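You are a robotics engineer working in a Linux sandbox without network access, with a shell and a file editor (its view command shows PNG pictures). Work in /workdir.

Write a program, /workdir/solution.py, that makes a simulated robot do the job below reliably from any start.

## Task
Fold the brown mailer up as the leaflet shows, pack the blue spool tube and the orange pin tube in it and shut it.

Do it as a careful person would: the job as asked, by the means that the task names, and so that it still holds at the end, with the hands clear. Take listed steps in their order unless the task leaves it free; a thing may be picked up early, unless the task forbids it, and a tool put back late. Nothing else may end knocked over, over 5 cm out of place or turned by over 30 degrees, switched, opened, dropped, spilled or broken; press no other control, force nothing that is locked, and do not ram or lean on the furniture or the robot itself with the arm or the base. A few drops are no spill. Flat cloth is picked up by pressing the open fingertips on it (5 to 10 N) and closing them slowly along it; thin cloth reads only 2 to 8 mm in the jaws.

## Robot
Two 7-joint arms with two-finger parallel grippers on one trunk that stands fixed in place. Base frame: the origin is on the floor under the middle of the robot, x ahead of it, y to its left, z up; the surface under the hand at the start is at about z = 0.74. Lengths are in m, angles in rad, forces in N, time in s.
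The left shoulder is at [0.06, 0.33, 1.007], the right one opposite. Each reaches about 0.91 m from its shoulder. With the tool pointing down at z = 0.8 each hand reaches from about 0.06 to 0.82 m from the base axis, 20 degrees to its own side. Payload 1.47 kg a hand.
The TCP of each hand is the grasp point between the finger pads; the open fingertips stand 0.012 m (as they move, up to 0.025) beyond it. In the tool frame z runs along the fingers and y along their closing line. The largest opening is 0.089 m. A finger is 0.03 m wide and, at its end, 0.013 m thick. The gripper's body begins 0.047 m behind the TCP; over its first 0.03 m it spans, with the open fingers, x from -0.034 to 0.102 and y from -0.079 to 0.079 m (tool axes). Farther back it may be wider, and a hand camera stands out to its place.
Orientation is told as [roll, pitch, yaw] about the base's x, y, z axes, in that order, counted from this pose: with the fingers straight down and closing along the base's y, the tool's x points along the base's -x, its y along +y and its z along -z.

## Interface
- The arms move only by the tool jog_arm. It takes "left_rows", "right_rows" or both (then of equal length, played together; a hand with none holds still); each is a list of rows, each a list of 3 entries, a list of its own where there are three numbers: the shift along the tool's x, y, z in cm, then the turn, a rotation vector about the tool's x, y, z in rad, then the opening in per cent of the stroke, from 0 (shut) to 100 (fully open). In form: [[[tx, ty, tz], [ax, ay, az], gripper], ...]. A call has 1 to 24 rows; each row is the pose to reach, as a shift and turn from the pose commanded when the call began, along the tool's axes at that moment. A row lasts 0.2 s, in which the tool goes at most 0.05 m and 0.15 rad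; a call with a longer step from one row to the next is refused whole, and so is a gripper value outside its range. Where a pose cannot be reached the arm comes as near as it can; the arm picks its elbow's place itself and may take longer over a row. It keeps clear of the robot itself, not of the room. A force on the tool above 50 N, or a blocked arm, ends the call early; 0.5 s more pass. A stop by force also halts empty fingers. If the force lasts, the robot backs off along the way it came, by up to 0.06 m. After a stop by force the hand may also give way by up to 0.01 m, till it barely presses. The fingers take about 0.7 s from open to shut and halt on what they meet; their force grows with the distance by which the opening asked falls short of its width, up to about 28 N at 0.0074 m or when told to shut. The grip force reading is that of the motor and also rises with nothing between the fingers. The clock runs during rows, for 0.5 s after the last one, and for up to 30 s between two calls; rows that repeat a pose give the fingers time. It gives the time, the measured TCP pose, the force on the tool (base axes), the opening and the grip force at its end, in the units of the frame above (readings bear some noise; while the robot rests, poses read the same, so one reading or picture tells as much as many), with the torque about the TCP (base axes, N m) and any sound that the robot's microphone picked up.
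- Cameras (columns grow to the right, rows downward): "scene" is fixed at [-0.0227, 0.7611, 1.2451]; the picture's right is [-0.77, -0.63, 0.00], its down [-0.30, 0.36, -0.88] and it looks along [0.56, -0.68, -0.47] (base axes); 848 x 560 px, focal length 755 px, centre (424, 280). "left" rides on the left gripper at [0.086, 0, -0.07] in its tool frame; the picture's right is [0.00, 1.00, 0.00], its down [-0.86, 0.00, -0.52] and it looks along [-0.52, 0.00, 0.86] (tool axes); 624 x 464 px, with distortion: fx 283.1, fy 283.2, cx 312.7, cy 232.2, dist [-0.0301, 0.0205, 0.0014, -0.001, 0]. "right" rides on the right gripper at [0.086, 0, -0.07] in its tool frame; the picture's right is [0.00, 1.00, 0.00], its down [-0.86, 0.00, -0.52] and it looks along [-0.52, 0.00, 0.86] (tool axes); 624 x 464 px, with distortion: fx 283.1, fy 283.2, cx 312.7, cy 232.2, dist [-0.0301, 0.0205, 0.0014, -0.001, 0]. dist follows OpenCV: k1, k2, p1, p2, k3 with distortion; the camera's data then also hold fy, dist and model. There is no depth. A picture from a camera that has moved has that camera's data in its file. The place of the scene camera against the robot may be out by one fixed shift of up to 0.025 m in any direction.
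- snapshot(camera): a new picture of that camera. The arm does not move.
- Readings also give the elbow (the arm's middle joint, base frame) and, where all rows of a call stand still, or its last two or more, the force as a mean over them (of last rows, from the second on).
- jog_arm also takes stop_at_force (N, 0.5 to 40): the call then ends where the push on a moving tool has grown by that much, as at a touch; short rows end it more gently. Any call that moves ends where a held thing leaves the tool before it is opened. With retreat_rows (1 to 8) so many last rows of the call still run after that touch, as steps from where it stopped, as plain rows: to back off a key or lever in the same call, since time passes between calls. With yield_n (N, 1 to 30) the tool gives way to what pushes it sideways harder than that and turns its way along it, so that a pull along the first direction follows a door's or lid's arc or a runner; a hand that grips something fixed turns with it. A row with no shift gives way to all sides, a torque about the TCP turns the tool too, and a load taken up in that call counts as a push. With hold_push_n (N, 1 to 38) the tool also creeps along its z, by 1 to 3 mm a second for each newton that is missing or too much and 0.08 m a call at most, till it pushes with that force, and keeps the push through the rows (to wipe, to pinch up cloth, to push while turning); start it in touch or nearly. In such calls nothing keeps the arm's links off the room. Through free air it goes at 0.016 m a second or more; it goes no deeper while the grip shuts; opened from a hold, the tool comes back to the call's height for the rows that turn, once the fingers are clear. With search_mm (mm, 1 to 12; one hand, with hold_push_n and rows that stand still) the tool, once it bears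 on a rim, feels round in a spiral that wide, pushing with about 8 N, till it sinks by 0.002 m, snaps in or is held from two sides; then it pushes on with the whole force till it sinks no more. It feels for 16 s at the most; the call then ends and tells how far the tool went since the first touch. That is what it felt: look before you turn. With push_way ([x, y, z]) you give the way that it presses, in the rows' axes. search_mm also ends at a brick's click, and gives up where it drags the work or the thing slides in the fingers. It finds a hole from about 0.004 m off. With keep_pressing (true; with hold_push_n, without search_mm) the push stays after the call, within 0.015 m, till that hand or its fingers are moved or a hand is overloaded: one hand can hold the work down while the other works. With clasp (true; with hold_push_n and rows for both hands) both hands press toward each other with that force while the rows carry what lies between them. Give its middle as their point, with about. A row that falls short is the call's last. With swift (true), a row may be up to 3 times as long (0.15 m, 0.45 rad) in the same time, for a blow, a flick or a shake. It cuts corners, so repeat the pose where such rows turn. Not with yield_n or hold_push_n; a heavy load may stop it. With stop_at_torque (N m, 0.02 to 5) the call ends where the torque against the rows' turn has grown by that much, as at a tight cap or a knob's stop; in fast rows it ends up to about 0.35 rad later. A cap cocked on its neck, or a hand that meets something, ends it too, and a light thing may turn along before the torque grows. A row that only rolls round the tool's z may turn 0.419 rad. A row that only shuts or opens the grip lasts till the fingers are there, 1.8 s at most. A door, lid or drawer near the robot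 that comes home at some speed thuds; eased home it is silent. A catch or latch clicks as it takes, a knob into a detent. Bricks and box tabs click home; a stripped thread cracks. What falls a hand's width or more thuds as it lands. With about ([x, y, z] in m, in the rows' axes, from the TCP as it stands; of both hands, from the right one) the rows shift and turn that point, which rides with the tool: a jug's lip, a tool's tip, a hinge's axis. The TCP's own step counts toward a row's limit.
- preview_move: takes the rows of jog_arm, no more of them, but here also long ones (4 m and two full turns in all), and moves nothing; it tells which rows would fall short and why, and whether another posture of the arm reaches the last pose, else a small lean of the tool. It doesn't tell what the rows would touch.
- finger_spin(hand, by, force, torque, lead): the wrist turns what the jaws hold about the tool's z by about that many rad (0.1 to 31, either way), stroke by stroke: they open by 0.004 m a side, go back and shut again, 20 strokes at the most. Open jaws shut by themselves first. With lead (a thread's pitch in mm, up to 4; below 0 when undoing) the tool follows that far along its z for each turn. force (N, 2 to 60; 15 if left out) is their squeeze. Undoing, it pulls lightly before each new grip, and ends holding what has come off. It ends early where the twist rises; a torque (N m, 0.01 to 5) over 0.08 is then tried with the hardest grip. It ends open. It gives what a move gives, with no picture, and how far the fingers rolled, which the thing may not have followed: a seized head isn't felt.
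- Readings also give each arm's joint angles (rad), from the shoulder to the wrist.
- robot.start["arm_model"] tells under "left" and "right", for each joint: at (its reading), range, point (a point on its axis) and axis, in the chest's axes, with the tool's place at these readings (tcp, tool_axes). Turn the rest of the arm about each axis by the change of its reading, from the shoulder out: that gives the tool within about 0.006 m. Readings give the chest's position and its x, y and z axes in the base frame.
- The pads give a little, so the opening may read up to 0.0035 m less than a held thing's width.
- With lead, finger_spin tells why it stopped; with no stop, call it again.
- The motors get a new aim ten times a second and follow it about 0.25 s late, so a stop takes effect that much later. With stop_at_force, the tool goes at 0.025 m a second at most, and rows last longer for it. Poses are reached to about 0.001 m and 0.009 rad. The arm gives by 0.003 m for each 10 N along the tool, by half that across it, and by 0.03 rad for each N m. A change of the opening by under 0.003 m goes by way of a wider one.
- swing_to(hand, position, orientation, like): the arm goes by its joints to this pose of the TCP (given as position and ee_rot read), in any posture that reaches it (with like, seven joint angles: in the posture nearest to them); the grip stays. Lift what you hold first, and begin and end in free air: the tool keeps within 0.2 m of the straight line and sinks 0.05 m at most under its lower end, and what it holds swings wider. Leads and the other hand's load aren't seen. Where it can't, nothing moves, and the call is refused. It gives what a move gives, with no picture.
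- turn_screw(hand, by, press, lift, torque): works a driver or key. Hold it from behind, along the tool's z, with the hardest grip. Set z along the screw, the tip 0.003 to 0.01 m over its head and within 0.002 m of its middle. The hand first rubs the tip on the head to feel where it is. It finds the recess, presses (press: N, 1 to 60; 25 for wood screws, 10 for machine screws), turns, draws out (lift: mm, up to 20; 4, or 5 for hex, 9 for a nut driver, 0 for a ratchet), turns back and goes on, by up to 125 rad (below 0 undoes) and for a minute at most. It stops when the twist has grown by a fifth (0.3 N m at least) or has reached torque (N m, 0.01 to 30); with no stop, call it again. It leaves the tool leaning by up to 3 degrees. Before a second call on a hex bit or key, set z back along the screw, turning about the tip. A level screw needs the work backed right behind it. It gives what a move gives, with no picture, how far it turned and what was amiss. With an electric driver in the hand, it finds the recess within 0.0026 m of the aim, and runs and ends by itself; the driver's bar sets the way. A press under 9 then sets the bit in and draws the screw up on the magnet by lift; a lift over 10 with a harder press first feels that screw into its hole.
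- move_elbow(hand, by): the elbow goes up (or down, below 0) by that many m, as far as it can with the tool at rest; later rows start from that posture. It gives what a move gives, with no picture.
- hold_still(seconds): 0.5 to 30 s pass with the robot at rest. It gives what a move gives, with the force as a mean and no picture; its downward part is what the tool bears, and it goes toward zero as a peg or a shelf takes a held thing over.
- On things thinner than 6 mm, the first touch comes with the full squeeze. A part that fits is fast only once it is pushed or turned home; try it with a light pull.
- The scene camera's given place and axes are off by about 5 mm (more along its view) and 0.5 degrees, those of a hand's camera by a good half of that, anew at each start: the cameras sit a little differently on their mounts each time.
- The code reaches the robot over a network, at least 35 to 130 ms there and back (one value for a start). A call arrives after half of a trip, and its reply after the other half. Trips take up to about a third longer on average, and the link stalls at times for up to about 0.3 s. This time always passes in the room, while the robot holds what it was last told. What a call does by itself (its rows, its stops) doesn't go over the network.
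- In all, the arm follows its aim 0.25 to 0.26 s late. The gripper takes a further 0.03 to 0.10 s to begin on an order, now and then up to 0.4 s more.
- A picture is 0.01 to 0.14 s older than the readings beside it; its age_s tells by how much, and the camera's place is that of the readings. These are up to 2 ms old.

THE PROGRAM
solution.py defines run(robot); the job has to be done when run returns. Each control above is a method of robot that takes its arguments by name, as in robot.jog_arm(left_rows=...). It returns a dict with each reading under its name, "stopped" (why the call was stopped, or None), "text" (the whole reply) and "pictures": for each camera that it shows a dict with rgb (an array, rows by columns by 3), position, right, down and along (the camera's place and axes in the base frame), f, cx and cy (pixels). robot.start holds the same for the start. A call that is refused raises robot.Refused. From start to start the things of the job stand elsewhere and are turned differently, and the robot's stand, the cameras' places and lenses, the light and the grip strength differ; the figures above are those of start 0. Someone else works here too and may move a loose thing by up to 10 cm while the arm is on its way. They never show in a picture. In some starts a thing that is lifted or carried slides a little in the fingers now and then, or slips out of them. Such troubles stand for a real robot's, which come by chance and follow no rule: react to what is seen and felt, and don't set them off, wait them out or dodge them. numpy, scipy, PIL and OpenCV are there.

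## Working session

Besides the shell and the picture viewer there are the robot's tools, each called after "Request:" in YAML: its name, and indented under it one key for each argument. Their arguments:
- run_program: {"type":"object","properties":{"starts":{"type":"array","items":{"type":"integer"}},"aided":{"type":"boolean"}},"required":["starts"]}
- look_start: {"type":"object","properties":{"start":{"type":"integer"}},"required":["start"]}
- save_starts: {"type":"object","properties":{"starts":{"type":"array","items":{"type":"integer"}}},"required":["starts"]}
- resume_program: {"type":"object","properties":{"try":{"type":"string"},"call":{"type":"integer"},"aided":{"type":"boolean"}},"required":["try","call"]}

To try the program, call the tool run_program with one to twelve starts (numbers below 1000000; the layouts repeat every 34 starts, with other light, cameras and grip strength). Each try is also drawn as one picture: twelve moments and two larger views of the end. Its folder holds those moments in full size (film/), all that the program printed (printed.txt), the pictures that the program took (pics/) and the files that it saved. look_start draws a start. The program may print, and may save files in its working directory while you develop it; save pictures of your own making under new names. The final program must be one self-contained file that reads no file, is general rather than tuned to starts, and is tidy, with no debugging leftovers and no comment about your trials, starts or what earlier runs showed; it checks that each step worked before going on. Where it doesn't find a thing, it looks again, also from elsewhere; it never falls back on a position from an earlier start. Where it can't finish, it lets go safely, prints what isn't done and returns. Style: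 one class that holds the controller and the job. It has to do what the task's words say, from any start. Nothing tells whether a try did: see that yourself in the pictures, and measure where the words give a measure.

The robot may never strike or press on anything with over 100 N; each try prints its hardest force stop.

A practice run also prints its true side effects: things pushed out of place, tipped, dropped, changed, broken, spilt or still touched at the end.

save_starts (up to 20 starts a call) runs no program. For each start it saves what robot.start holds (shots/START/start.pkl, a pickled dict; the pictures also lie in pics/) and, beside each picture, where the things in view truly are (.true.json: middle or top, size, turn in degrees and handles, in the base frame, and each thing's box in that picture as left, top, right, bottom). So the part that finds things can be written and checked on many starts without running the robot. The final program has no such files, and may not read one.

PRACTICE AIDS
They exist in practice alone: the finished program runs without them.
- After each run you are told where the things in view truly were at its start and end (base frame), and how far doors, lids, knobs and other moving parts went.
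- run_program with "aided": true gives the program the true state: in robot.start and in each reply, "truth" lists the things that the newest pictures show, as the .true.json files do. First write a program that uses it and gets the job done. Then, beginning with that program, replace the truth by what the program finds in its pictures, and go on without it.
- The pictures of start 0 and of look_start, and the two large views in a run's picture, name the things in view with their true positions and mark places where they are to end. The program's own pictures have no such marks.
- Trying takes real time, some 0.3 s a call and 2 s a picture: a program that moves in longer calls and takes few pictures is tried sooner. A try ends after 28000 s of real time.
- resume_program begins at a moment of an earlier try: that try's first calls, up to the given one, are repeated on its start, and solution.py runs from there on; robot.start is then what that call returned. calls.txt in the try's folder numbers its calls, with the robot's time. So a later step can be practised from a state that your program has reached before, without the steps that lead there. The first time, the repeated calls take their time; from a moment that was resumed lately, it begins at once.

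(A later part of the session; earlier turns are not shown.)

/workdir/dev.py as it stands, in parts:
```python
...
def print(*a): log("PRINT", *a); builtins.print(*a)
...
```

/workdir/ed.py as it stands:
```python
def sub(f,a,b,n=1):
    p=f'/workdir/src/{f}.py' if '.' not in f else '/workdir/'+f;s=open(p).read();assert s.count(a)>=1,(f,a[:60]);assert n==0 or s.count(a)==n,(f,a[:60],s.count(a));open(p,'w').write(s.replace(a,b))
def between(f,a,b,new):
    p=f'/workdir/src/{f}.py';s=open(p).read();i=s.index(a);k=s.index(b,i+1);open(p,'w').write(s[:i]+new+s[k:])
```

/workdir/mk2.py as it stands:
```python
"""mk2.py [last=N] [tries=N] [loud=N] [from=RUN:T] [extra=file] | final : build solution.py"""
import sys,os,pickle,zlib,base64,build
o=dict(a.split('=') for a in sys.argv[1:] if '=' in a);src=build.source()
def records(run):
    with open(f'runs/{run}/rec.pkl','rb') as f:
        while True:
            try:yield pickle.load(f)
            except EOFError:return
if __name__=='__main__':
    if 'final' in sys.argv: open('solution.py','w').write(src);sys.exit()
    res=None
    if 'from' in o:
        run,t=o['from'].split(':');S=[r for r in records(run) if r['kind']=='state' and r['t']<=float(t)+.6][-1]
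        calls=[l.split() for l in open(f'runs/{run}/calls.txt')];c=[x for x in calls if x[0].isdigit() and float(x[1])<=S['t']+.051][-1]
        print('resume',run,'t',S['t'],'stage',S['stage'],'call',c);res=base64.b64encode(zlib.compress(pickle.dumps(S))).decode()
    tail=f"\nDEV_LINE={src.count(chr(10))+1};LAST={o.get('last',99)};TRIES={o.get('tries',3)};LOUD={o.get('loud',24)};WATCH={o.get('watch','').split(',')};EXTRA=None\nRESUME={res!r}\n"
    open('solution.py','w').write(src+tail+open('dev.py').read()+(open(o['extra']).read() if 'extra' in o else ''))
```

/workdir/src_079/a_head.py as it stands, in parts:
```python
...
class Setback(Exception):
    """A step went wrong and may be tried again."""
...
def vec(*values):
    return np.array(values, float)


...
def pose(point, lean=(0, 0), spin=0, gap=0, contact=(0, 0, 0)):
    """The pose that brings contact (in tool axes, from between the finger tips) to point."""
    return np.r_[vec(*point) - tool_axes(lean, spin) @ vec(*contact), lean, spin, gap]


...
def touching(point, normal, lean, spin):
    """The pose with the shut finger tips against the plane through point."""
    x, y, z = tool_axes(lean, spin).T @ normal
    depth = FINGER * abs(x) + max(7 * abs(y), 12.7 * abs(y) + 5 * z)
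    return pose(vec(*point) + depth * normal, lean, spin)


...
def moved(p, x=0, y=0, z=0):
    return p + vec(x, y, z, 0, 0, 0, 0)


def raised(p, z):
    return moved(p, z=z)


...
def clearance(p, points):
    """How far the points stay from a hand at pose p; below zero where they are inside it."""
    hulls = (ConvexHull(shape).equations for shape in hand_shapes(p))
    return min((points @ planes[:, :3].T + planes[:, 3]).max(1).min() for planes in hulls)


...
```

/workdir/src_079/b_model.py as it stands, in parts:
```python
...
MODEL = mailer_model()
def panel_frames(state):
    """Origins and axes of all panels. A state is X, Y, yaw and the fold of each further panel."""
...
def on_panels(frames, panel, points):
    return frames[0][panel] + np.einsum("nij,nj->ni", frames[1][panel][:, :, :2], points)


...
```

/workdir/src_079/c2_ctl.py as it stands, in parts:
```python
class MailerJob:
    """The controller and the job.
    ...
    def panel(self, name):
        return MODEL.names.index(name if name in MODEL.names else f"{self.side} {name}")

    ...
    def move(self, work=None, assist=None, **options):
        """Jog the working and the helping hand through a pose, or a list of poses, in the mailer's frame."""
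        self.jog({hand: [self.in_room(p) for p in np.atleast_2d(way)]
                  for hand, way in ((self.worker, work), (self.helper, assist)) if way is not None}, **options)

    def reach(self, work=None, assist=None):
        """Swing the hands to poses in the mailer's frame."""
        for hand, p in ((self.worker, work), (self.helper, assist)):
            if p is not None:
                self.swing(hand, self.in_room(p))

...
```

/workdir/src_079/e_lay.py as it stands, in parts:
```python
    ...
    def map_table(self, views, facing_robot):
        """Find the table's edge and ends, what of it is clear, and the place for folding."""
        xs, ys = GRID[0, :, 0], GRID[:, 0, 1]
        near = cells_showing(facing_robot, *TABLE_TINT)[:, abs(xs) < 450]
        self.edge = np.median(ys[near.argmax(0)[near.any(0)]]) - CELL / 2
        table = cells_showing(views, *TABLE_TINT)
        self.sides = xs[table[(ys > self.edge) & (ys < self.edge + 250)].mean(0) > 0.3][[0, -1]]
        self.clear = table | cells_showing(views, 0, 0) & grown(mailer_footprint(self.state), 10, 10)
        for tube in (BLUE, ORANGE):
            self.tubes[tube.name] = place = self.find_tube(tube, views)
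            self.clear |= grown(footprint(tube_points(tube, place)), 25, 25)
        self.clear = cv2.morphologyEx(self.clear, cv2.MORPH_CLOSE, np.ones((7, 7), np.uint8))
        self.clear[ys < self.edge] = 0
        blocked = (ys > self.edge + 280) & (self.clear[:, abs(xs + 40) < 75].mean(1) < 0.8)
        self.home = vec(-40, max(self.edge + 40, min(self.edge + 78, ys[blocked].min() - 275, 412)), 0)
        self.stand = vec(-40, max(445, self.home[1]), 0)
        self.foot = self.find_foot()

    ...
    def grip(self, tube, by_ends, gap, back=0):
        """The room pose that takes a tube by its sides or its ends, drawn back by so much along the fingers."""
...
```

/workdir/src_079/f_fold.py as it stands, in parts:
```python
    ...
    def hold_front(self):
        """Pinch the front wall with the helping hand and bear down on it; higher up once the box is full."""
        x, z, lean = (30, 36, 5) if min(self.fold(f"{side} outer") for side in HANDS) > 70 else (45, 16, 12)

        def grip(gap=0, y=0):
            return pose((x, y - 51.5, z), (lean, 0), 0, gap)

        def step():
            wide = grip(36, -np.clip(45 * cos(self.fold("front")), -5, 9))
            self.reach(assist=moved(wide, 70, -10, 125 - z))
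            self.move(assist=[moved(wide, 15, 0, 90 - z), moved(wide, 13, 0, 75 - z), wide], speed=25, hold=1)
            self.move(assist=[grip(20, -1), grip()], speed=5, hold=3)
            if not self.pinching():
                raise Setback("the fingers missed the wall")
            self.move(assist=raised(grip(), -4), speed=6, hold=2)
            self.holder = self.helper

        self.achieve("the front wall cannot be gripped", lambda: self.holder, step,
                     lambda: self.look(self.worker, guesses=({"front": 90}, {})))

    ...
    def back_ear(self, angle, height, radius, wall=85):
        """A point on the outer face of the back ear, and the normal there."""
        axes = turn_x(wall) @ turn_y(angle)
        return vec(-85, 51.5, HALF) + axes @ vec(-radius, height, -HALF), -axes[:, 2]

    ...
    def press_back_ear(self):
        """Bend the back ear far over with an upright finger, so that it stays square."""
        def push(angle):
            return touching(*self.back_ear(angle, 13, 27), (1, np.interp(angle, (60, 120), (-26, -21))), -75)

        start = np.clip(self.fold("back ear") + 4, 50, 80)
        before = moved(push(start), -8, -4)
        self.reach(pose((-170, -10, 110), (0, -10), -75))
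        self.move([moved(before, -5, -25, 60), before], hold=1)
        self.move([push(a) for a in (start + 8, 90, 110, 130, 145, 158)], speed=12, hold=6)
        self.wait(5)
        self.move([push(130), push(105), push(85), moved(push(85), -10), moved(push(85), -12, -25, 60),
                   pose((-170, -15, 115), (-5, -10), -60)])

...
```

View /workdir/view/m.png

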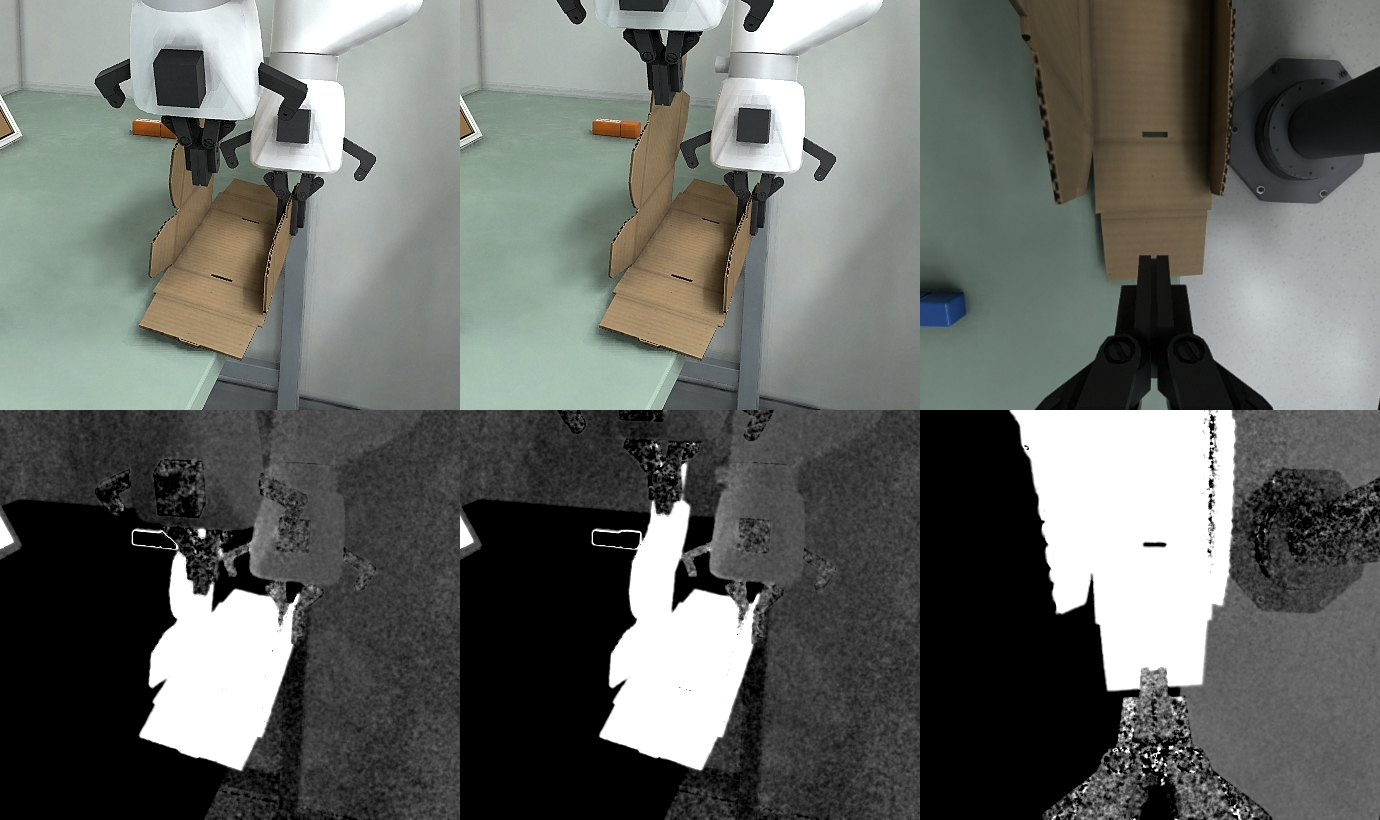

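```bash
cd /workdir; for s in 207 210 213 214 206 211; do echo "-- $s $(grep -m1 edge runs/070_start$s/log.txt | cut -c1-60)"; sed -n '/^== 3/,/^== 4/p' runs/070_start$s/log.txt | grep "track\|TRACK" | cut -c1-110 | head -5; done; python3 - <<'E'
def seq(r):
    L=[l.split() for l in open(f'/workdir/runs/{r}/calls.txt') if l[0].isdigit()]
    return L
for r in ('080_start249','080_start245'):
    L=seq(r);s=''
    for x in L:
        c={'jog_arm':'j','swing_to':'S','snapshot':'.','hold_still':'H'}[x[3]]
        s+=c+(f'[{float(x[1]):.0f}]' if c=='H' else '')
    print(r,s)
E
```

```text
-- 207   edge 447.5 sides [-590.  630.] home [-40.  487.5   0. ] mo
  track 230 (-39.5 489.9 1.4) err(-0.5 0.9 0.4) sh0.97 bw=85 lbe=-14 rbe=-14
  track 253 (-40.1 490.3 1.4) err(-1.1 0.3 0.4) sh0.98 bw=83 lbe=68 rbe=-13
  track 272 (-39.7 490.8 1.3) err(-0.7 0.8 0.3) sh0.97 bw=74 lbe=87 rbe=-14
  track 284 (-39.2 490.7 1.4) err(-0.2 0.7 0.4) sh0.98 lbe=86 rbe=-14
  track 304 (-39.9 490.8 1.4) err(-0.9 0.8 0.4) sh0.97 bw=86 lbe=87 rbe=-14
-- 210   edge 442.5 sides [-670.  535.] home [-40.  482.5   0. ] mo
  track 222 (-39.9 484.9 0.5) err(-0.9 -1.1 -0.5) tilt2 sh0.95 fw=89/92 bw=88/85 lid=3 lbe=-14 rbe=-15
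  track 245 (-39.1 485.1 0.4) err(-0.1 -0.9 -0.6) tilt3 sh0.93 fw=89/92 lid=3 lbe=66 rbe=-15
  track 263 (-39.6 485.9 0.7) err(-0.6 -1.1 -0.3) sh0.96 bw=75 lid=4 lbe=83/86 rbe=-15
  track 274 (-39.7 485.6 0.7) err(-0.7 -0.4 -0.3) tilt1 sh0.96 lid=4 lbe=86 rbe=-15
  track 293 (-40.0 485.4 0.7) err(-1.0 -0.6 -0.3) sh0.96 bw=87 lid=4 lbe=86 rbe=-15
-- 213   edge 447.5 sides [-515.  685.] home [-40.  487.5   0. ] mo
  track 225 (-31.0 483.7 1.5) err(1.0 -1.3 -0.5) tilt6 sh0.60 fw=90/96 bw=92/86 lid=3 lbe=-16/-14 rbe=-15
  track 248 (-32.0 484.8 1.6) err(1.0 -1.2 -0.4) tilt4 sh0.77 fw=89/94 bw=90/87 lid=3 lbe=66 rbe=-14
  track 267 (-32.7 485.9 1.7) err(0.3 -1.1 -0.3) sh0.98 bw=75 lid=4 lbe=84 rbe=-14
  track 278 (-32.5 485.9 1.8) err(0.5 -1.1 -0.2) sh0.98 lid=4 lbe=84 rbe=-14
  track 297 (-32.7 485.8 1.7) err(0.3 -1.2 -0.3) sh0.98 bw=86 lid=4 lfe=93 lbe=84 rbe=-14
-- 214   edge 447.5 sides [-680.  530.] home [-40.  487.5   0. ] mo
  track 246 (-40.5 491.1 1.7) err(1.5 0.1 -0.3) sh0.96 bw=87 lbe=-15 rbe=-17
  track 269 (-40.3 490.9 1.7) err(0.7 -0.1 -0.3) sh0.96 bw=85 lbe=70 rbe=-17
  track 288 (-40.3 491.2 1.7) err(0.7 0.2 -0.3) sh0.96 bw=78 rbe=-16
  track 299 (-40.6 491.2 1.7) err(0.4 0.2 -0.3) sh0.97 rbe=-16
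  track 319 (-40.1 491.3 1.6) err(0.9 -0.7 -0.4) sh0.97 rbe=-16
-- 206   edge 397.5 sides [-565.  630.] home [-40.  437.5   0. ] mo
  track 230 (-38.5 442.4 3.1) err(1.5 0.4 0.1) sh0.98 bw=86 lbe=-14 rbe=-16
  track 253 (-38.7 442.8 3.1) err(1.3 0.8 0.1) sh0.97 bw=87 lbe=62 rbe=-16
  track 273 (-38.2 443.0 3.1) err(0.8 1.0 0.1) sh0.97 bw=75 lbe=86 rbe=-15
  track 284 (-38.5 442.8 3.1) err(0.5 0.8 0.1) sh0.98 lbe=87 rbe=-15
  track 305 (-38.7 442.8 3.0) err(0.3 0.8 0.0) sh0.97 lbe=87 rbe=-16
-- 211   edge 397.5 sides [-570.  635.] home [-40.  437.5   0. ] mo
  track 232 (-38.8 440.1 2.4) err(-0.8 -0.9 -0.6) sh0.98 bw=85 lbe=-16 rbe=-17
  track 255 (-39.3 440.6 2.5) err(-1.3 -0.4 -0.5) sh0.96 bw=82 lbe=64 rbe=-16
  track 276 (-38.7 440.4 2.5) err(-0.7 -0.6 -0.5) sh0.98 bw=75 lbe=82/86 rbe=-16
  track 287 (-38.6 440.5 2.5) err(-0.6 -0.5 -0.5) sh0.98 bw=87 lbe=86 rbe=-16
  track 307 (-39.0 440.4 2.5) err(-1.0 -0.6 -0.5) sh0.98 bw=86 lfe=93 lbe=86 rbe=-17
080_start249 SS...SS...Sj.j.jjjjSjjjj.Sj.j.jjjjSjjjj.SSjjjj...SSjjjj...SSjjjj...SSjjjj...SS...jSSjjjjjjjjH[149]jjjjS..jSjjjH[182]jS..jSjjjjjjjjjH[223]jjSS...Sjjj..SjjjjS..SjjH[290]jS..SjjjS..SjjjjS..SjjjjjS..SjjjjjjjjjjjjS..jjSS...Sjjj..SjjjjS..SjjjS..SjjH[453]jS..SjjjjS..SjjjjjS..SjjjjjjjjjjjjjS..jjjS..jjSS...Sj.j.j.jjjj..SjjjjjjSS...j..jSj.j.jjjj..SjjjjjjS...j..jSjjjS..SjjjH[655]jS..jjS...SjjjS..SjjjjjS..SjjjH[718]jS..jjS...SjjjjjSjjjjjjjjjH[769]jjjjSS...S.S
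080_start245 SS...SS...Sj.j.jjjjSjjjj.Sj.j.jjjjSjjjj.SSjjjj...SSjjjj...SS...jSSjjjjjjjjH[120]jjjjS..jSjjjH[153]jS..jSjjjjjjjH[194]jjSS...SjjjS..SjjjjS..SjjH[263]jS..SjjjS..SjjjjS..SjjjjjS..SjjjS..SjjjjjjjjjjjjjS..jjS...Sjjj..SjjjjS..SjjH[424]jS..SjjjjS..SjjjjjS..SjjjjjjjjjjjjS..jjj..jjS...Sj.j.jjjj..SjjjjjjSS...j..jSj.j.jjjj..SjjjjjjS...j..jSjjjS..SjjjH[626]jS..jjS...Sjjj..SjjjjjS..SjjjH[688]jS..jjS...SjjjjjjSjjjjjjjH[738]jjjjSS...S.S
```

```bash
cd /workdir; awk '$2>404 && $2<456' runs/080_start249/calls.txt | tr '\n' ';'; echo; ls runs/080_start249/pics/*.png | xargs -n1 basename | awk -F_ '$1>240 && $1<300' | tr '\n' ' '; echo; grep -h "passed its limit\|blocked" runs/0[57]*/log.txt | grep "^   [0-9]" | awk '{print $2}' | cut -d: -f1 | sort | uniq -c | sort -rn; head -c 600 runs/080_start249/pics/000_scene.json
```

```text
205 408.7 s swing_to;206 411.3 s jog_arm;207 416.7 s jog_arm;208 418.7 s jog_arm;209 421.9 s jog_arm;210 426.5 s swing_to;211 426.6 s snapshot;212 426.9 s snapshot;213 431.1 s swing_to;214 432.9 s jog_arm;215 435.1 s jog_arm;216 436.1 s jog_arm;217 438.1 s swing_to;218 438.1 s snapshot;219 438.4 s snapshot;220 442.1 s swing_to;221 443.9 s jog_arm;222 447.3 s jog_arm;223 452.9 s hold_still;224 455.3 s jog_arm;
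246_right.png 247_scene.png 253_right.png 254_scene.png 261_right.png 262_scene.png 269_right.png 270_scene.png 278_right.png 279_scene.png 296_right.png 297_scene.png 
     79 ?
     31 press_toward
     14 draw_out
     11 drag
      2 pry
      1 back_off
{"position": [-0.123, 0.7353, 1.2293], "right": [-0.7144, -0.6997, 0.0], "down": [-0.2068, 0.2112, -0.9553], "along": [0.6685, -0.6825, -0.2956], "f": 769.3, "cx": 424.0, "cy": 280.0, "age_s": 0.095}
```

```bash
cd /workdir; P=runs/080_start249/pics; Q=runs/080_start245/pics; ls $Q/*.png | xargs -n1 basename | awk -F_ '$1>235 && $1<275' | tr '\n' ' '; python3 mont.py 4 1 200,0,520,300 $P/253_right.png $P/261_right.png $P/269_right.png $P/278_right.png; cat mont.py | head -20; for f in 261 269; do cut -c1-200 $P/${f}_right.json; done
```

```text
239_right.png 240_scene.png 247_right.png 248_scene.png 256_right.png 257_scene.png 273_right.png 274_scene.png import sys,cv2,numpy as np
# mont.py cols scale [crop x0,y0,x1,y1|-] files...
cols=int(sys.argv[1]);sc=float(sys.argv[2]);crop=sys.argv[3];fs=sys.argv[4:]
ims=[]
for f in fs:
    a=cv2.imread(f)
    if crop!='-' and a.shape[1]>700:
        x0,y0,x1,y1=map(int,crop.split(','));a=a[y0:y1,x0:x1]
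    a=cv2.resize(a,None,fx=sc,fy=sc,interpolation=cv2.INTER_CUBIC if sc>1 else cv2.INTER_AREA)
    a=(255*(a/255.)**0.7).astype('u1')
    cv2.putText(a,f.split('/')[-1][:-4],(3,14),0,0.5,(0,255,255),1);ims.append(a)
h=max(a.shape[0] for a in ims);w=max(a.shape[1] for a in ims)
out=np.zeros((h*((len(ims)+cols-1)//cols),w*cols,3),'u1')
for i,a in enumerate(ims): out[i//cols*h:i//cols*h+a.shape[0],i%cols*w:i%cols*w+a.shape[1]]=a
cv2.imwrite('/workdir/view/m.png',out)
{"position": [0.4419, -0.0823, 0.9971], "right": [1.0, -0.0015, -0.002], "down": [-0.0011, -0.9807, 0.1958], "along": [-0.0023, -0.1958, -0.9807], "f": 283.1, "cx": 312.7, "cy": 232.2, "fy": 283.2, "d
{"position": [0.4428, -0.0835, 0.9978], "right": [1.0, 0.0012, 0.0014], "down": [0.0009, -0.9813, 0.1924], "along": [0.0016, -0.1924, -0.9813], "f": 283.1, "cx": 312.7, "cy": 232.2, "fy": 283.2, "dist
```

View /workdir/view/m.png

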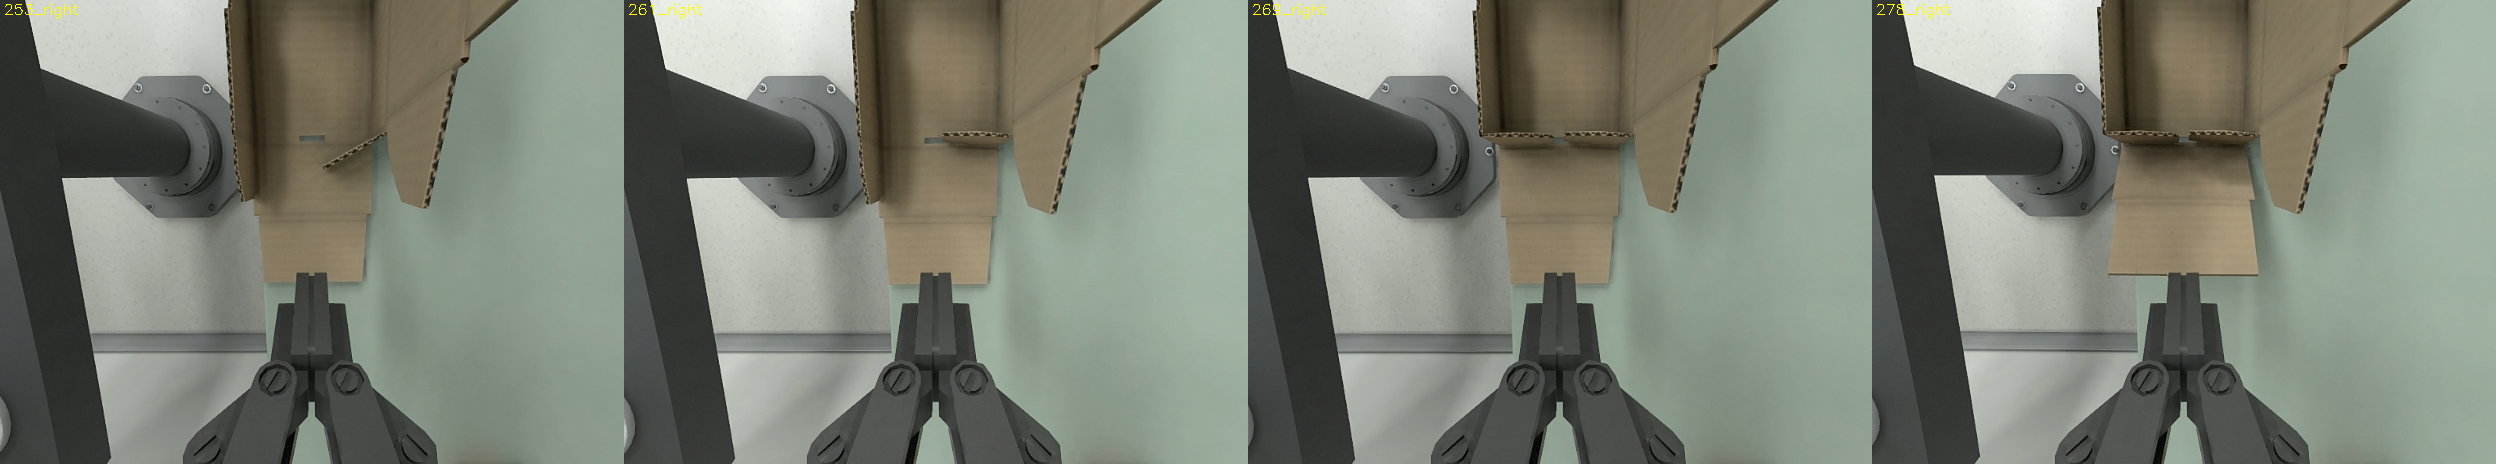

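```bash
cd /workdir; python3 - <<'E'
import glob,os
r='runs/080_start249'
F=sorted((os.path.basename(f)[:-4] for f in glob.glob(r+'/pics/*.png')),key=lambda n:int(n.split('_')[0]))[3:]
S=[l.split() for l in open(r+'/calls.txt') if 'snapshot' in l and l[0].isdigit()]
print(len(F),len(S))
print([(s[0],s[1],f) for s,f in zip(S,F) if 380<float(s[1])<500])
E
head -3 runs/080_start249/calls.txt; awk '$2>375 && $2<408' runs/080_start249/calls.txt | tr '\n' ';'
```

```text
109 109
[('190', '380.3', '224_left'), ('191', '380.5', '225_scene'), ('196', '391.6', '230_left'), ('197', '391.8', '231_right'), ('198', '392.0', '232_scene'), ('203', '403.3', '237_right'), ('204', '403.5', '238_scene'), ('211', '426.6', '246_right'), ('212', '426.9', '247_scene'), ('218', '438.1', '253_right'), ('219', '438.4', '254_scene'), ('226', '456.9', '261_right'), ('227', '457.1', '262_scene'), ('234', '480.1', '269_right'), ('235', '480.4', '270_scene'), ('243', '498.8', '278_right'), ('244', '499.0', '279_scene')]
1 1.2 s swing_to
2 8.1 s swing_to
3 8.2 s snapshot
187 376.7 s jog_arm;188 378.1 s jog_arm;189 380.2 s swing_to;190 380.3 s snapshot;191 380.5 s snapshot;192 383.5 s jog_arm;193 385.9 s jog_arm;194 386.8 s swing_to;195 391.5 s swing_to;196 391.6 s snapshot;197 391.8 s snapshot;198 392.0 s snapshot;199 397.4 s swing_to;200 399.6 s jog_arm;201 401.9 s jog_arm;202 403.2 s jog_arm;203 403.3 s snapshot;204 403.5 s snapshot;
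```

```bash
cd /workdir; python3 - <<'E'
import cv2,numpy as np
P='runs/080_start249/pics/'
a=[cv2.resize(cv2.imread(P+n+'.png')[20:260,200:500],None,fx=1.5,fy=1.5) for n in ('237_right','246_right','253_right')]
cv2.imwrite('view/m.png',np.hstack(a))
E
cat > t43.py <<'E'
from rp import *
j=MailerJob.__new__(MailerJob);j.side='left'
def push(angle): return touching(*j.back_ear(angle,13,27),(1,np.interp(angle,(60,120),(-26,-21))),-75)
for ear,est in ((62,62),(58,62),(55,62),(68,68),(62,68)):
  for bw in (89,84,80):
    st=np.zeros(len(MODEL.names)+2);st[2+j.panel('back')]=bw;st[2+j.panel('front')]=90;st[2+j.panel('back ear')]=ear
    fr=panel_frames(st);E=on_panels(fr,MODEL.edge_panel,MODEL.edge)
    start=np.clip(est+4,50,80);before=moved(push(start),-8,-4)
    way=np.r_[np.linspace(pose((-170,-10,110),(0,-10),-75),moved(before,-5,-25,60),6),np.linspace(moved(before,-5,-25,60),before,10)]
    print(ear,est,bw,{n:round(float(min(clearance(p,E[MODEL.edge_panel==j.panel(n)]) for p in way)),1) for n in ('back ear','wing','front ear','outer','flap','lid')},before[:3])
E
python3 t43.py
```

```text
62 62 89 {'back ear': -5.9, 'wing': 6.5, 'front ear': 21.8, 'outer': 13.3, 'flap': 25.0, 'lid': 5.1} [-122.9   32.5   15.9]
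62 62 84 {'back ear': -8.2, 'wing': 11.3, 'front ear': 21.8, 'outer': 13.3, 'flap': 33.3, 'lid': 12.2} [-122.9   32.5   15.9]
62 62 80 {'back ear': -8.6, 'wing': 16.0, 'front ear': 21.8, 'outer': 13.3, 'flap': 41.3, 'lid': 17.3} [-122.9   32.5   15.9]
58 62 89 {'back ear': -7.3, 'wing': 6.5, 'front ear': 21.8, 'outer': 13.3, 'flap': 25.0, 'lid': 5.1} [-122.9   32.5   15.9]
58 62 84 {'back ear': -9.9, 'wing': 11.3, 'front ear': 21.8, 'outer': 13.3, 'flap': 33.3, 'lid': 12.2} [-122.9   32.5   15.9]
58 62 80 {'back ear': -9.5, 'wing': 16.0, 'front ear': 21.8, 'outer': 13.3, 'flap': 41.3, 'lid': 17.3} [-122.9   32.5   15.9]
55 62 89 {'back ear': -8.3, 'wing': 6.5, 'front ear': 21.8, 'outer': 13.3, 'flap': 25.0, 'lid': 5.1} [-122.9   32.5   15.9]
55 62 84 {'back ear': -9.2, 'wing': 11.3, 'front ear': 21.8, 'outer': 13.3, 'flap': 33.3, 'lid': 12.2} [-122.9   32.5   15.9]
55 62 80 {'back ear': -10.2, 'wing': 16.0, 'front ear': 21.8, 'outer': 13.3, 'flap': 41.3, 'lid': 17.3} [-122.9   32.5   15.9]
68 68 89 {'back ear': -5.1, 'wing': 8.5, 'front ear': 20.9, 'outer': 13.4, 'flap': 26.1, 'lid': 7.8} [-120.6   29.3   16.1]
68 68 84 {'back ear': -6.1, 'wing': 13.5, 'front ear': 20.9, 'outer': 13.4, 'flap': 34.7, 'lid': 14.9} [-120.6   29.3   16.1]
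68 68 80 {'back ear': -6.4, 'wing': 18.8, 'front ear': 20.9, 'outer': 13.4, 'flap': 41.9, 'lid': 18.4} [-120.6   29.3   16.1]
62 68 89 {'back ear': -7.9, 'wing': 8.5, 'front ear': 20.9, 'outer': 13.4, 'flap': 26.1, 'lid': 7.8} [-120.6   29.3   16.1]
62 68 84 {'back ear': -9.0, 'wing': 13.5, 'front ear': 20.9, 'outer': 13.4, 'flap': 34.7, 'lid': 14.9} [-120.6   29.3   16.1]
62 68 80 {'back ear': -9.2, 'wing': 18.8, 'front ear': 20.9, 'outer': 13.4, 'flap': 41.9, 'lid': 18.4} [-120.6   29.3   16.1]
```

View /workdir/view/m.png

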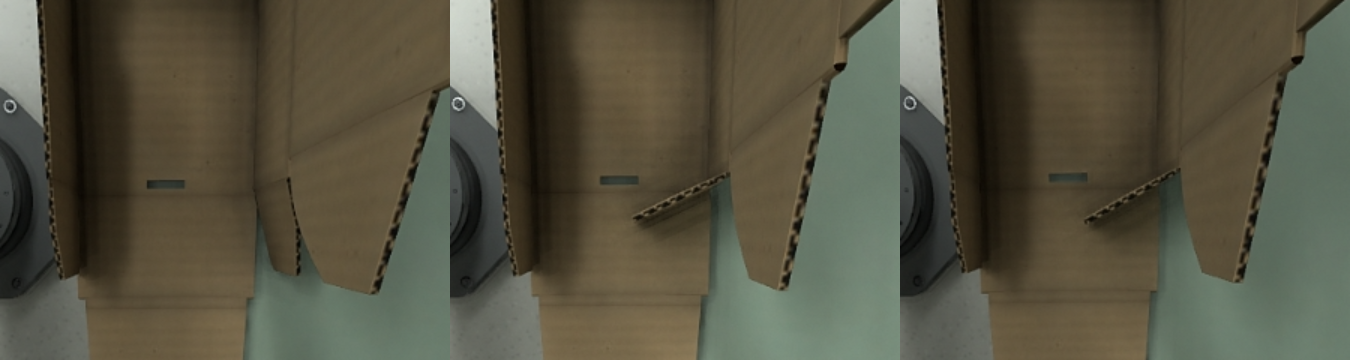

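```bash
cd /workdir; cat > t43.py <<'E'
from rp import *
j=MailerJob.__new__(MailerJob);j.side='left'
def push(angle): return touching(*j.back_ear(angle,13,27),(1,np.interp(angle,(60,120),(-26,-21))),-75)
for dx,dy in ((-20,0),(-25,-2),(-30,-4)):
 print(dx,dy)
 for ear,est in ((62,62),(55,62),(70,70),(45,45)):
  for bw in (90,82):
    st=np.zeros(len(MODEL.names)+2);st[2+j.panel('back')]=bw;st[2+j.panel('front')]=90;st[2+j.panel('back ear')]=ear
    fr=panel_frames(st);E=on_panels(fr,MODEL.edge_panel,MODEL.edge)
    start=np.clip(est+4,50,80);before=moved(push(start),-8,-4);side=moved(before,dx,dy)
    way=np.r_[np.linspace(pose((-170,-10,110),(0,-10),-75),moved(side,-5,-25,60),6),np.linspace(moved(side,-5,-25,60),side,10)]
    print(' ',ear,est,bw,*(f"{n}={min(clearance(p,E[MODEL.edge_panel==j.panel(n)]) for p in way):.0f}" for n in ('back ear','wing','front ear','outer','lid')))
E
python3 t43.py; sed -n 1,60p dry2.py | cut -c1-220
```

```text
-20 0
  62 62 90 back ear=8 wing=7 front ear=21 outer=5 lid=19
  62 62 82 back ear=8 wing=17 front ear=21 outer=5 lid=24
  55 62 90 back ear=5 wing=7 front ear=21 outer=5 lid=19
  55 62 82 back ear=5 wing=17 front ear=21 outer=5 lid=24
  70 70 90 back ear=11 wing=6 front ear=24 outer=6 lid=19
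  70 70 82 back ear=11 wing=19 front ear=24 outer=6 lid=22
  45 45 90 back ear=1 wing=3 front ear=17 outer=6 lid=14
  45 45 82 back ear=1 wing=11 front ear=17 outer=6 lid=21
-25 -2
  62 62 90 back ear=13 wing=9 front ear=23 outer=6 lid=20
  62 62 82 back ear=13 wing=18 front ear=23 outer=6 lid=28
  55 62 90 back ear=10 wing=9 front ear=23 outer=6 lid=20
  55 62 82 back ear=10 wing=18 front ear=23 outer=6 lid=28
  70 70 90 back ear=16 wing=10 front ear=25 outer=6 lid=23
  70 70 82 back ear=16 wing=20 front ear=25 outer=6 lid=27
  45 45 90 back ear=6 wing=3 front ear=18 outer=6 lid=14
  45 45 82 back ear=6 wing=11 front ear=18 outer=6 lid=21
-30 -4
  62 62 90 back ear=18 wing=9 front ear=24 outer=7 lid=21
  62 62 82 back ear=18 wing=19 front ear=24 outer=7 lid=29
  55 62 90 back ear=15 wing=9 front ear=24 outer=7 lid=21
  55 62 82 back ear=15 wing=19 front ear=24 outer=7 lid=29
  70 70 90 back ear=21 wing=12 front ear=24 outer=7 lid=24
  70 70 82 back ear=21 wing=21 front ear=24 outer=7 lid=31
  45 45 90 back ear=11 wing=3 front ear=19 outer=7 lid=15
  45 45 82 back ear=12 wing=12 front ear=19 outer=7 lid=22
"""dry2.py full|lay starts... : the real program against a kinematic stand-in"""
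import sys,build,tr,geo,pickle
exec(build.source())
np.set_printoptions(precision=0,suppress=True,linewidth=200)
c1={};exec(open('core1.py').read().replace("_f=open('log.txt','w')","").replace("_q=open('q.txt','w')",""),c1)
EDGE={i:390 for i in(2,7,11,13,24,30)};EDGE.update({i:440 for i in(3,6,9,10,20,21,23,26,29,31,33)});EDGE.update({0:295,15:295,16:295,18:270,26:416,3:420})
WALL=[480,635,645,645,485,490,545,640,635,685,535,690,635,590,630,535,535,540,635,685,690,540,585,590,700,590,640,625,650,500,645,630,635,595]
SHORT=dict(zip(MODEL.names[1:],'fw bw lid tuck lfe lbe lw lo lt li rfe rbe rw ro rt ri'.split()))
def segd(a,b,c,d):
    u=np.linspace(0,1,8)[:,None];return np.linalg.norm((a+(b-a)*u)[:,None]-(c+(d-c)*u)[None],axis=2).min()
class Fake:
    class Refused(Exception):pass
    def __init__(s,i):
        s.start=tr.start(i);s.i=i;s.q={h:np.array(s.start[h+'_joint angles']) for h in HANDS};s.t=0;s.notes={}
        s.p={h:(np.array(s.start[h+'_position']),TOOL_DOWN.copy()) for h in HANDS};s.g={h:OPEN for h in HANDS}
    def read(s):
        r={'stopped':None,'text':'','t':s.t}
        for h in HANDS:r.update({h+'_position':s.p[h][0],h+'_ee_rot':Rotation.from_matrix(s.p[h][1]@TOOL_DOWN).as_euler('xyz'),h+'_finger_gap':s.g[h]/1000,h+'_joint angles':s.q[h],h+'_wrist_force':np.zeros(3)})
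        return r
    def note(s,k,v,mx=False):
        f=sys._getframe();n=[]
        while f:
            if f.f_code.co_filename=='<string>' and f.f_code.co_name not in('jog','move','swing','reach','achieve','crease','<lambda>','run','bring'):n.append(f'{f.f_code.co_name}:{f.f_lineno}')
            f=f.f_back
        d=s.notes.setdefault((n+['survey'])[0]+(' R' if s.job.side=='right' else ''),{});d[k]=(max if mx else min)(d.get(k,v),v)
    def check(s,hands,box):
        J={h:forward(h,s.q[h]) for h in HANDS};ps={h:(to_room(J[h][0]),TO_ROOM@J[h][1],s.g[h]/.888) for h in HANDS};job=s.job
        for h in hands:
            m=np.minimum(s.q[h]-JOINT_LOW,JOINT_HIGH-s.q[h]);j=m.argmin()
            if m[j]<.15:s.note(f'{h[0]}q{j+1}',round(m[j],2))
            P=geo.hpts(ps[h]);x=max(-1000*J[h][2][3:,1].min()+65,P[:,0].max())
            if WALL[s.i]-x<25:s.note(h[0]+'wall',round(WALL[s.i]-x))
            if job.clear is not None:
                Q=P-np.c_[0*P[:,0],np.minimum(P[:,2],265)*.73-15,0*P[:,0]];Q=Q[Q[:,2]<280];c=((Q[:,:2]-GRID[0,0,:2])/CELL).astype(int).clip(0,(339,169))
                if s.leaf[c[:,1],c[:,0]].any():s.note(h[0]+'LEAF',1)
            for t in (BLUE,ORANGE):
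                if t.name in job.tubes and not(h==t.hand and job.busy is t):
                    pl=job.tubes[t.name];Q=(P-np.r_[pl[:2],13])@turn_z(pl[2]);d=(abs(Q)-(t.length/2,13,13)).max(1).min()
                    if d<15 and pl[3]==0:s.note(h[0]+t.name[:4],round(d))
            if box and P[:,2].min()<8:s.note(h[0]+'LOW',round(P[:,2].min()))
            if job.state[3:].any() or box:
                M=turn_z(-job.state[2]);p=(M@(ps[h][0]-np.r_[job.state[:2],0]),M@ps[h][1],ps[h][2]);A={SHORT[n]:a for n,a in zip(MODEL.names[1:],job.state[3:])}
                if box and job.state[3:].any():
                    for d,n,part in geo.clear(p,A,lim=10)[:1]:s.note(f'{h[0]}-{n}-{part}',d)
        if np.linalg.norm(ps['left'][0]-ps['right'][0])<300:
            d=geo.hh(ps['left'],ps['right'])
            if d[0]<12:s.note('hh',round(d[0]))
        A,B=J['left'][2],J['right'][2];d=min(segd(A[i],A[k],B[j],B[l]) for i,k in((3,4),(5,6)) for j,l in((3,4),(5,6)))
        if d<.125:s.note('arms',round(d,2))
    def jog_arm(s,left_rows=None,right_rows=None,**kw):
        R={h:r for h,r in(('left',left_rows),('right',right_rows)) if r};p0=dict(s.p);n=len(left_rows or right_rows);assert n<=24;last=dict(p0)
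        for i in range(n):
            for h,r in R.items():
                new=(p0[h][0]+p0[h][1]@r[i][0]/100,p0[h][1]@Rotation.from_rotvec(r[i][1]).as_matrix())
                assert np.linalg.norm(new[0]-s.p[h][0])<.05 and Rotation.from_matrix(new[1]@s.p[h][1].T).magnitude()<.15
                s.p[h]=new;s.g[h]=r[i][2]*.888
            if i==n-1 or any(np.linalg.norm(s.p[h][0]-last[h][0])>.025 or abs(s.p[h][1]-last[h][1]).max()>.15 for h in R):
                for h in R:
                    s.q[h],e=c1['ik'](h,*s.p[h],s.q[h],k=0,n=10)
                    if e>.002:s.note(h[0]+'REACH',round(e*1000),True)
```

```bash
cd /workdir; cat > e16.py <<'E'
from ed import *
sub('f_fold','''        """Pinch the front wall with the helping hand and bear down on it; higher up once the box is full."""
''','''        """Pinch the front wall with the helping hand and bear down on it; higher up once the box is full.

        A wall that overhangs the table is first slid onto it, so that the mailer does not tip.
        """
''')
sub('f_fold','''                raise Setback("the fingers missed the wall")
''','''                raise Setback("the fingers missed the wall")
            if self.state[1] < self.edge + 52:
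                self.move(assist=raised(grip(), 2))
                self.state[1] = self.stand[1]
                self.move(assist=raised(grip(), 2), speed=10, hold=1)
''')
sub('e_lay','vec(-40, max(445, self.home[1]), 0)','vec(-40, max(445, self.edge + 60), 0)')
sub('f_fold','''        before = moved(push(start), -8, -4)
        self.reach(pose((-170, -10, 110), (0, -10), -75))
        self.move([moved(before, -5, -25, 60), before], hold=1)
        self.move([push(a) for a in (start + 8, 90, 110, 130, 145, 158)], speed=12, hold=6)
''','''        beside = moved(push(start), -33, -6, 2)
        self.reach(pose((-170, -10, 110), (0, -10), -75))
        self.move([moved(beside, -5, -25, 60), beside], hold=1)
        self.move([push(a) for a in (start, start + 8, 90, 110, 130, 145, 158)], speed=12, hold=6)
''')
E
PYTHONPATH=. python3 e16.py; diff -r src src_079; sed -n 60,200p dry2.py | cut -c1-240
```

```text
diff -r src/e_lay.py src_079/e_lay.py
41c41
<         self.stand = vec(-40, max(445, self.edge + 60), 0)
---
>         self.stand = vec(-40, max(445, self.home[1]), 0)
diff -r src/f_fold.py src_079/f_fold.py
97,100c97
<         """Pinch the front wall with the helping hand and bear down on it; higher up once the box is full.
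< 
<         A wall that overhangs the table is first slid onto it, so that the mailer does not tip.
<         """
---
>         """Pinch the front wall with the helping hand and bear down on it; higher up once the box is full."""
113,116d109
<             if self.state[1] < self.edge + 52:
<                 self.move(assist=raised(grip(), 2))
<                 self.state[1] = self.stand[1]
<                 self.move(assist=raised(grip(), 2), speed=10, hold=1)
173c166
<         beside = moved(push(start), -33, -6, 2)
---
>         before = moved(push(start), -8, -4)
175,176c168,169
<         self.move([moved(beside, -5, -25, 60), beside], hold=1)
<         self.move([push(a) for a in (start, start + 8, 90, 110, 130, 145, 158)], speed=12, hold=6)
---
>         self.move([moved(before, -5, -25, 60), before], hold=1)
>         self.move([push(a) for a in (start + 8, 90, 110, 130, 145, 158)], speed=12, hold=6)
                    if e>.002:s.note(h[0]+'REACH',round(e*1000),True)
                last=dict(s.p);s.check(R,s.job.watch)
        s.t+=n*.2+.6;return s.read()
    def swing_to(s,hand,position,orientation,like):
        q0=s.q[hand];s.p[hand]=(np.array(position),Rotation.from_euler('xyz',orientation).as_matrix()@TOOL_DOWN)
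        e=np.linalg.norm(forward(hand,like)[0]-position)
        if e>.002:s.note(hand[0]+'REACH',round(e*1000),True)
        if abs(q0[2])>.8 and s.t>9:s.note(hand[0]+'drift',round(q0[2],2));s.note('q',str(np.round(q0*100))+str(s.job.state[3:]))
        for u in np.linspace(0,1,9)[1:]:s.q[hand]=q0+(np.array(like)-q0)*u;s.check([hand],True)
        s.t+=1.5+abs(like-q0).max();return s.read()
    def hold_still(s,seconds):s.t+=seconds;return s.read()
class Dry(MailerJob):
    busy=None;n=0;watch=False
    def view(s,camera,picture=None): return MailerJob.view(s,camera,picture) if picture else None
    def survey(s):
        i=s.robot.i;T=tr.things(i);st,s.mounts=pickle.load(open('flatfit.pkl','rb'))[i];s.state=st*np.r_[1,1,1,np.zeros(16)]
        vs=[s.view(c,s.robot.start['pictures'][c]) for c in CAMERAS];s.true={t.name:np.r_[tr.pose(T[t.name]),0,0] for t in(BLUE,ORANGE)}
        xs,ys=GRID[0,:,0],GRID[:,0,1];rect=((GRID[...,0]<WALL[i])&(GRID[...,0]>WALL[i]-1200)&(GRID[...,1]>EDGE.get(i,340))).astype('u1')
        seen=np.any([sample(v.free,project(v,GRID)[0])>.9 for v in vs],0);tab=cells_showing(vs,*TABLE_TINT)
        non=rect&seen&(1-tab)&(1-(cells_showing(vs,0,0)&grown(mailer_footprint(s.state),5,5)))&(GRID[...,1]>640)
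        non=cv2.morphologyEx(non.astype('u1'),cv2.MORPH_OPEN,np.ones((9,21),'u1'));s.robot.leaf=leaf=np.maximum.accumulate(non&(abs(GRID[...,0]-WALL[i]+620)<260),0)
        global cells_showing_
        old=cells_showing;globals()['cells_showing']=lambda v,r,y:(rect&(1-leaf))*np.uint8(r<0)
        s.map_table(0,0);globals()['cells_showing']=old
        s.bring({"left":pose((-200,470,300),(0,10),-90),"right":pose((200,470,300),(0,10),270)})
        x,y=np.clip(s.state[:2],(-120,480),(120,600))
        s.bring({"left":pose((x-150,y,220),spin=90),"right":pose((x+150,y,220),spin=90)})
        s.log=[f'{i} home{s.home[:2]}'];s.sweep=s.needed_room();s.first=s.state.copy();s.t0=dict(s.true)
    def tube_in(s,views,tube,height=0):return s.true[tube.name]
    def track(s,views,guesses=({},),calibrate=False):pass
    def look(s,*hands,guesses=({},),calibrate=False):
        for n,a in guesses[0].items():s.state[s.panel(n)+2]=a
        return MailerJob.look(s,*hands)
    def gap(s,h):
        g=MailerJob.gap(s,h);return max(g,3) if not s.busy else g+8*(abs(g-18)<1 or abs(g-74)<1)
    def pick(s,tube,by_ends):s.busy=tube;s.log.append(tube.name[0]);return MailerJob.pick(s,tube,by_ends)
    def set_down(s,tube,way,down,gap):
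        MailerJob.set_down(s,tube,way,down,gap);s.true[tube.name]=s.tubes[tube.name]=np.r_[down[:2],down[5]+90*(down[6]>50),3*s.state[3:].any(),0];s.log.append('' if s.state[3:].any() else str(down[:2]))
    def achieve(s,*a):MailerJob.achieve(s,*a);s.busy=None
    def bear_down(s,h,p):pass
    def rake(s):s.log.append('rake');MailerJob.rake(s);s.log.append(str(s.state[:3]))
    def drag(s):s.n+=1;MailerJob.drag(s)
def show(r):
    print('   ',*(k+' '+' '.join(f'{a}={b}' for a,b in v.items() if 'tip' not in a or b<0 and '-fw-' not in a)+';' for k,v in r.notes.items() if any('tip' not in a or b<0 and '-fw-' not in a for a,b in v.items()) and 'steady' not in k))
ims=[]
for i in map(int,sys.argv[2:]):
    r=Fake(i);j=r.job=Dry(r);st=j.stages()
    try:
        for k,(n,f) in enumerate(st):
            if sys.argv[1]!='full' and k==2:j.state[3:]=90;j.state[5:7]=0;j.state[[9,15]]=0;j.stand=vec(-20,max(490,j.edge+100),0);j.state[:3]=j.stand;j.move(*(opened(j.pose_of(h),0) for h in HANDS));j.look(*HANDS)
            if k==2:parked=dict(j.tubes)
            j.watch=sys.argv[1]=='box' and k>4
            if sys.argv[1]=='full' or k in(0,1,5,6):f()
        if sys.argv[1]=='box':
            show(r)
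            for t,pl in ((BLUE,(-24,0,0,3,0)),(BLUE,(20,-35,5,3,0)),(BLUE,(-60,-10,0,3,45)),(ORANGE,(65,-25,0,3,-50)),(ORANGE,(0,-37,0,3,0)),(ORANGE,(38,-30,10,3,0)),(BLUE,(-22,35,0,3,0)),(ORANGE,(-67,0,90,3,0)),(ORANGE,(-3,-30,20,3,90)),(O
                j.tubes[t.name]=vec(*pl)+np.r_[j.state[:2],0,0,0];j.busy=t;r.notes={};(j.topple if j.in_box(t)[:,2].max()>74 else j.settle)(t);j.look(*HANDS);print(pl,j.side,round(j.in_box(t)[:,2].max()));show(r)
            r.notes={};j.tubes[BLUE.name]=vec(-20,j.state[1]+11,0,3,0)
            for x in (-140,140):
                j.tubes[ORANGE.name]=vec(x-20,j.state[1],0,0,0);j.busy=None;print(j.hemmed_in(ORANGE,True));j.make_room(ORANGE);j.look(*HANDS);print(j.state[:3],j.hemmed_in(ORANGE,True))
    except Unfinished as e:print('UNFINISHED',e);parked=dict(j.tubes)
    print(*j.log,'drags',j.n,'t',round(r.t),'LEAF-SWEPT' if (j.sweep&r.leaf).any() else '')
    show(r)
    im=np.stack([j.clear*90+j.sweep*60]*3,-1);im[mailer_footprint(j.first)>0]=(80,130,180);im[r.leaf>0]=255
    for t,c in((BLUE,(255,80,0)),(ORANGE,(0,120,255))):im[footprint(tube_points(t,j.t0[t.name]))>0]=np.array(c)//2;im[footprint(tube_points(t,parked[t.name]))>0]=c
    im=im[::-1][30:160,20:320].copy();cv2.putText(im,str(i),(5,15),0,.5,(0,0,255));ims.append(im)
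while len(ims)%5:ims.append(0*im)
cv2.imwrite(f'view/d{sys.argv[2]}.png',np.vstack([np.hstack(ims[k:k+5]) for k in range(0,len(ims),5)]))
```

```bash
cd /workdir; nproc; (python3 dry2.py lay 2 7 11 13 24 30 > /tmp/d1.txt 2>&1 &  python3 dry2.py lay 3 6 10 20 21 > /tmp/d2.txt 2>&1 & python3 dry2.py lay 23 26 29 31 33 > /tmp/d3.txt 2>&1 & python3 dry2.py full 9 29 > /tmp/d4.txt 2>&1 & wait); cat /tmp/d1.txt /tmp/d2.txt /tmp/d3.txt | grep -v "^   " | cut -c1-150; grep -o "[a-z_]*:[0-9]*[^;]*\(REACH\|wall\|LEAF\)[^;]*;" /tmp/d[123].txt | cut -c1-120 | head -30; cut -c1-1500 /tmp/d4.txt
```

```text
2
2 home[-40. 432.] b [-295.  685.] o [345. 525.] b  o  drags 3 t 205 
7 home[-40. 432.] b [-425.  535.] o [345. 525.] b  o  drags 2 t 138 
11 home[-40. 432.] b [-220.  685.] o [420. 640.] b  o  drags 4 t 164 
13 home[-40. 432.] b [-425.  535.] o [345. 525.] b  o  drags 3 t 208 
24 home[-40. 432.] b [-425.  525.] o [270. 670.] b  o  drags 2 t 142 
30 home[-40. 432.] b [-425.  525.] o [300. 690.] b  o  drags 3 t 155 
3 home[-40. 462.] b [-425.  555.] o [345. 615.] b  o  drags 3 t 150 LEAF-SWEPT
6 home[-40. 482.] b [-425.  630.] o [215. 720.] b  o  drags 2 t 141 
10 home[-40. 482.] o [345. 575.] b  o  drags 4 t 148 
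20 home[-40. 482.] b [-425.  620.] o [370. 725.] b  o  drags 3 t 151 
21 home[-40. 482.] b [-425.  575.] o [265. 720.] b  o  drags 2 t 140 
23 home[-40. 482.] b [-425.  720.] o [345. 575.] b  o  drags 3 t 207 
26 home[-40. 458.] b [-425.  560.] b  o  drags 3 t 135 
29 home[-40. 482.] b [-510.  575.] o [215. 720.] b  o  drags 4 t 164 
31 home[-40. 482.] b [-425.  695.] b  o  drags 3 t 132 
33 home[-40. 482.] b [-425.  720.] b  o  drags 2 t 125 
9 home[-40. 482.] b [-425.  600.] o [410. 725.] b  o  drags 3 t 635 
    crease_back:1333 hh=5 arms=0.11; lay_in:1222 R rq7=0.15;
29 home[-40. 482.] b [-510.  575.] o [215. 720.] b  o  drags 4 t 644 
    crease_back:1333 hh=5 arms=0.11; lay_in:1222 R rq7=0.15;
```

```bash
cd /workdir; python3 mk2.py extra=x13.py loud=30; python3 -c "import solution" && rm -f log.txt rec.pkl; cp -r src src_081
```

```text
(no output)
```

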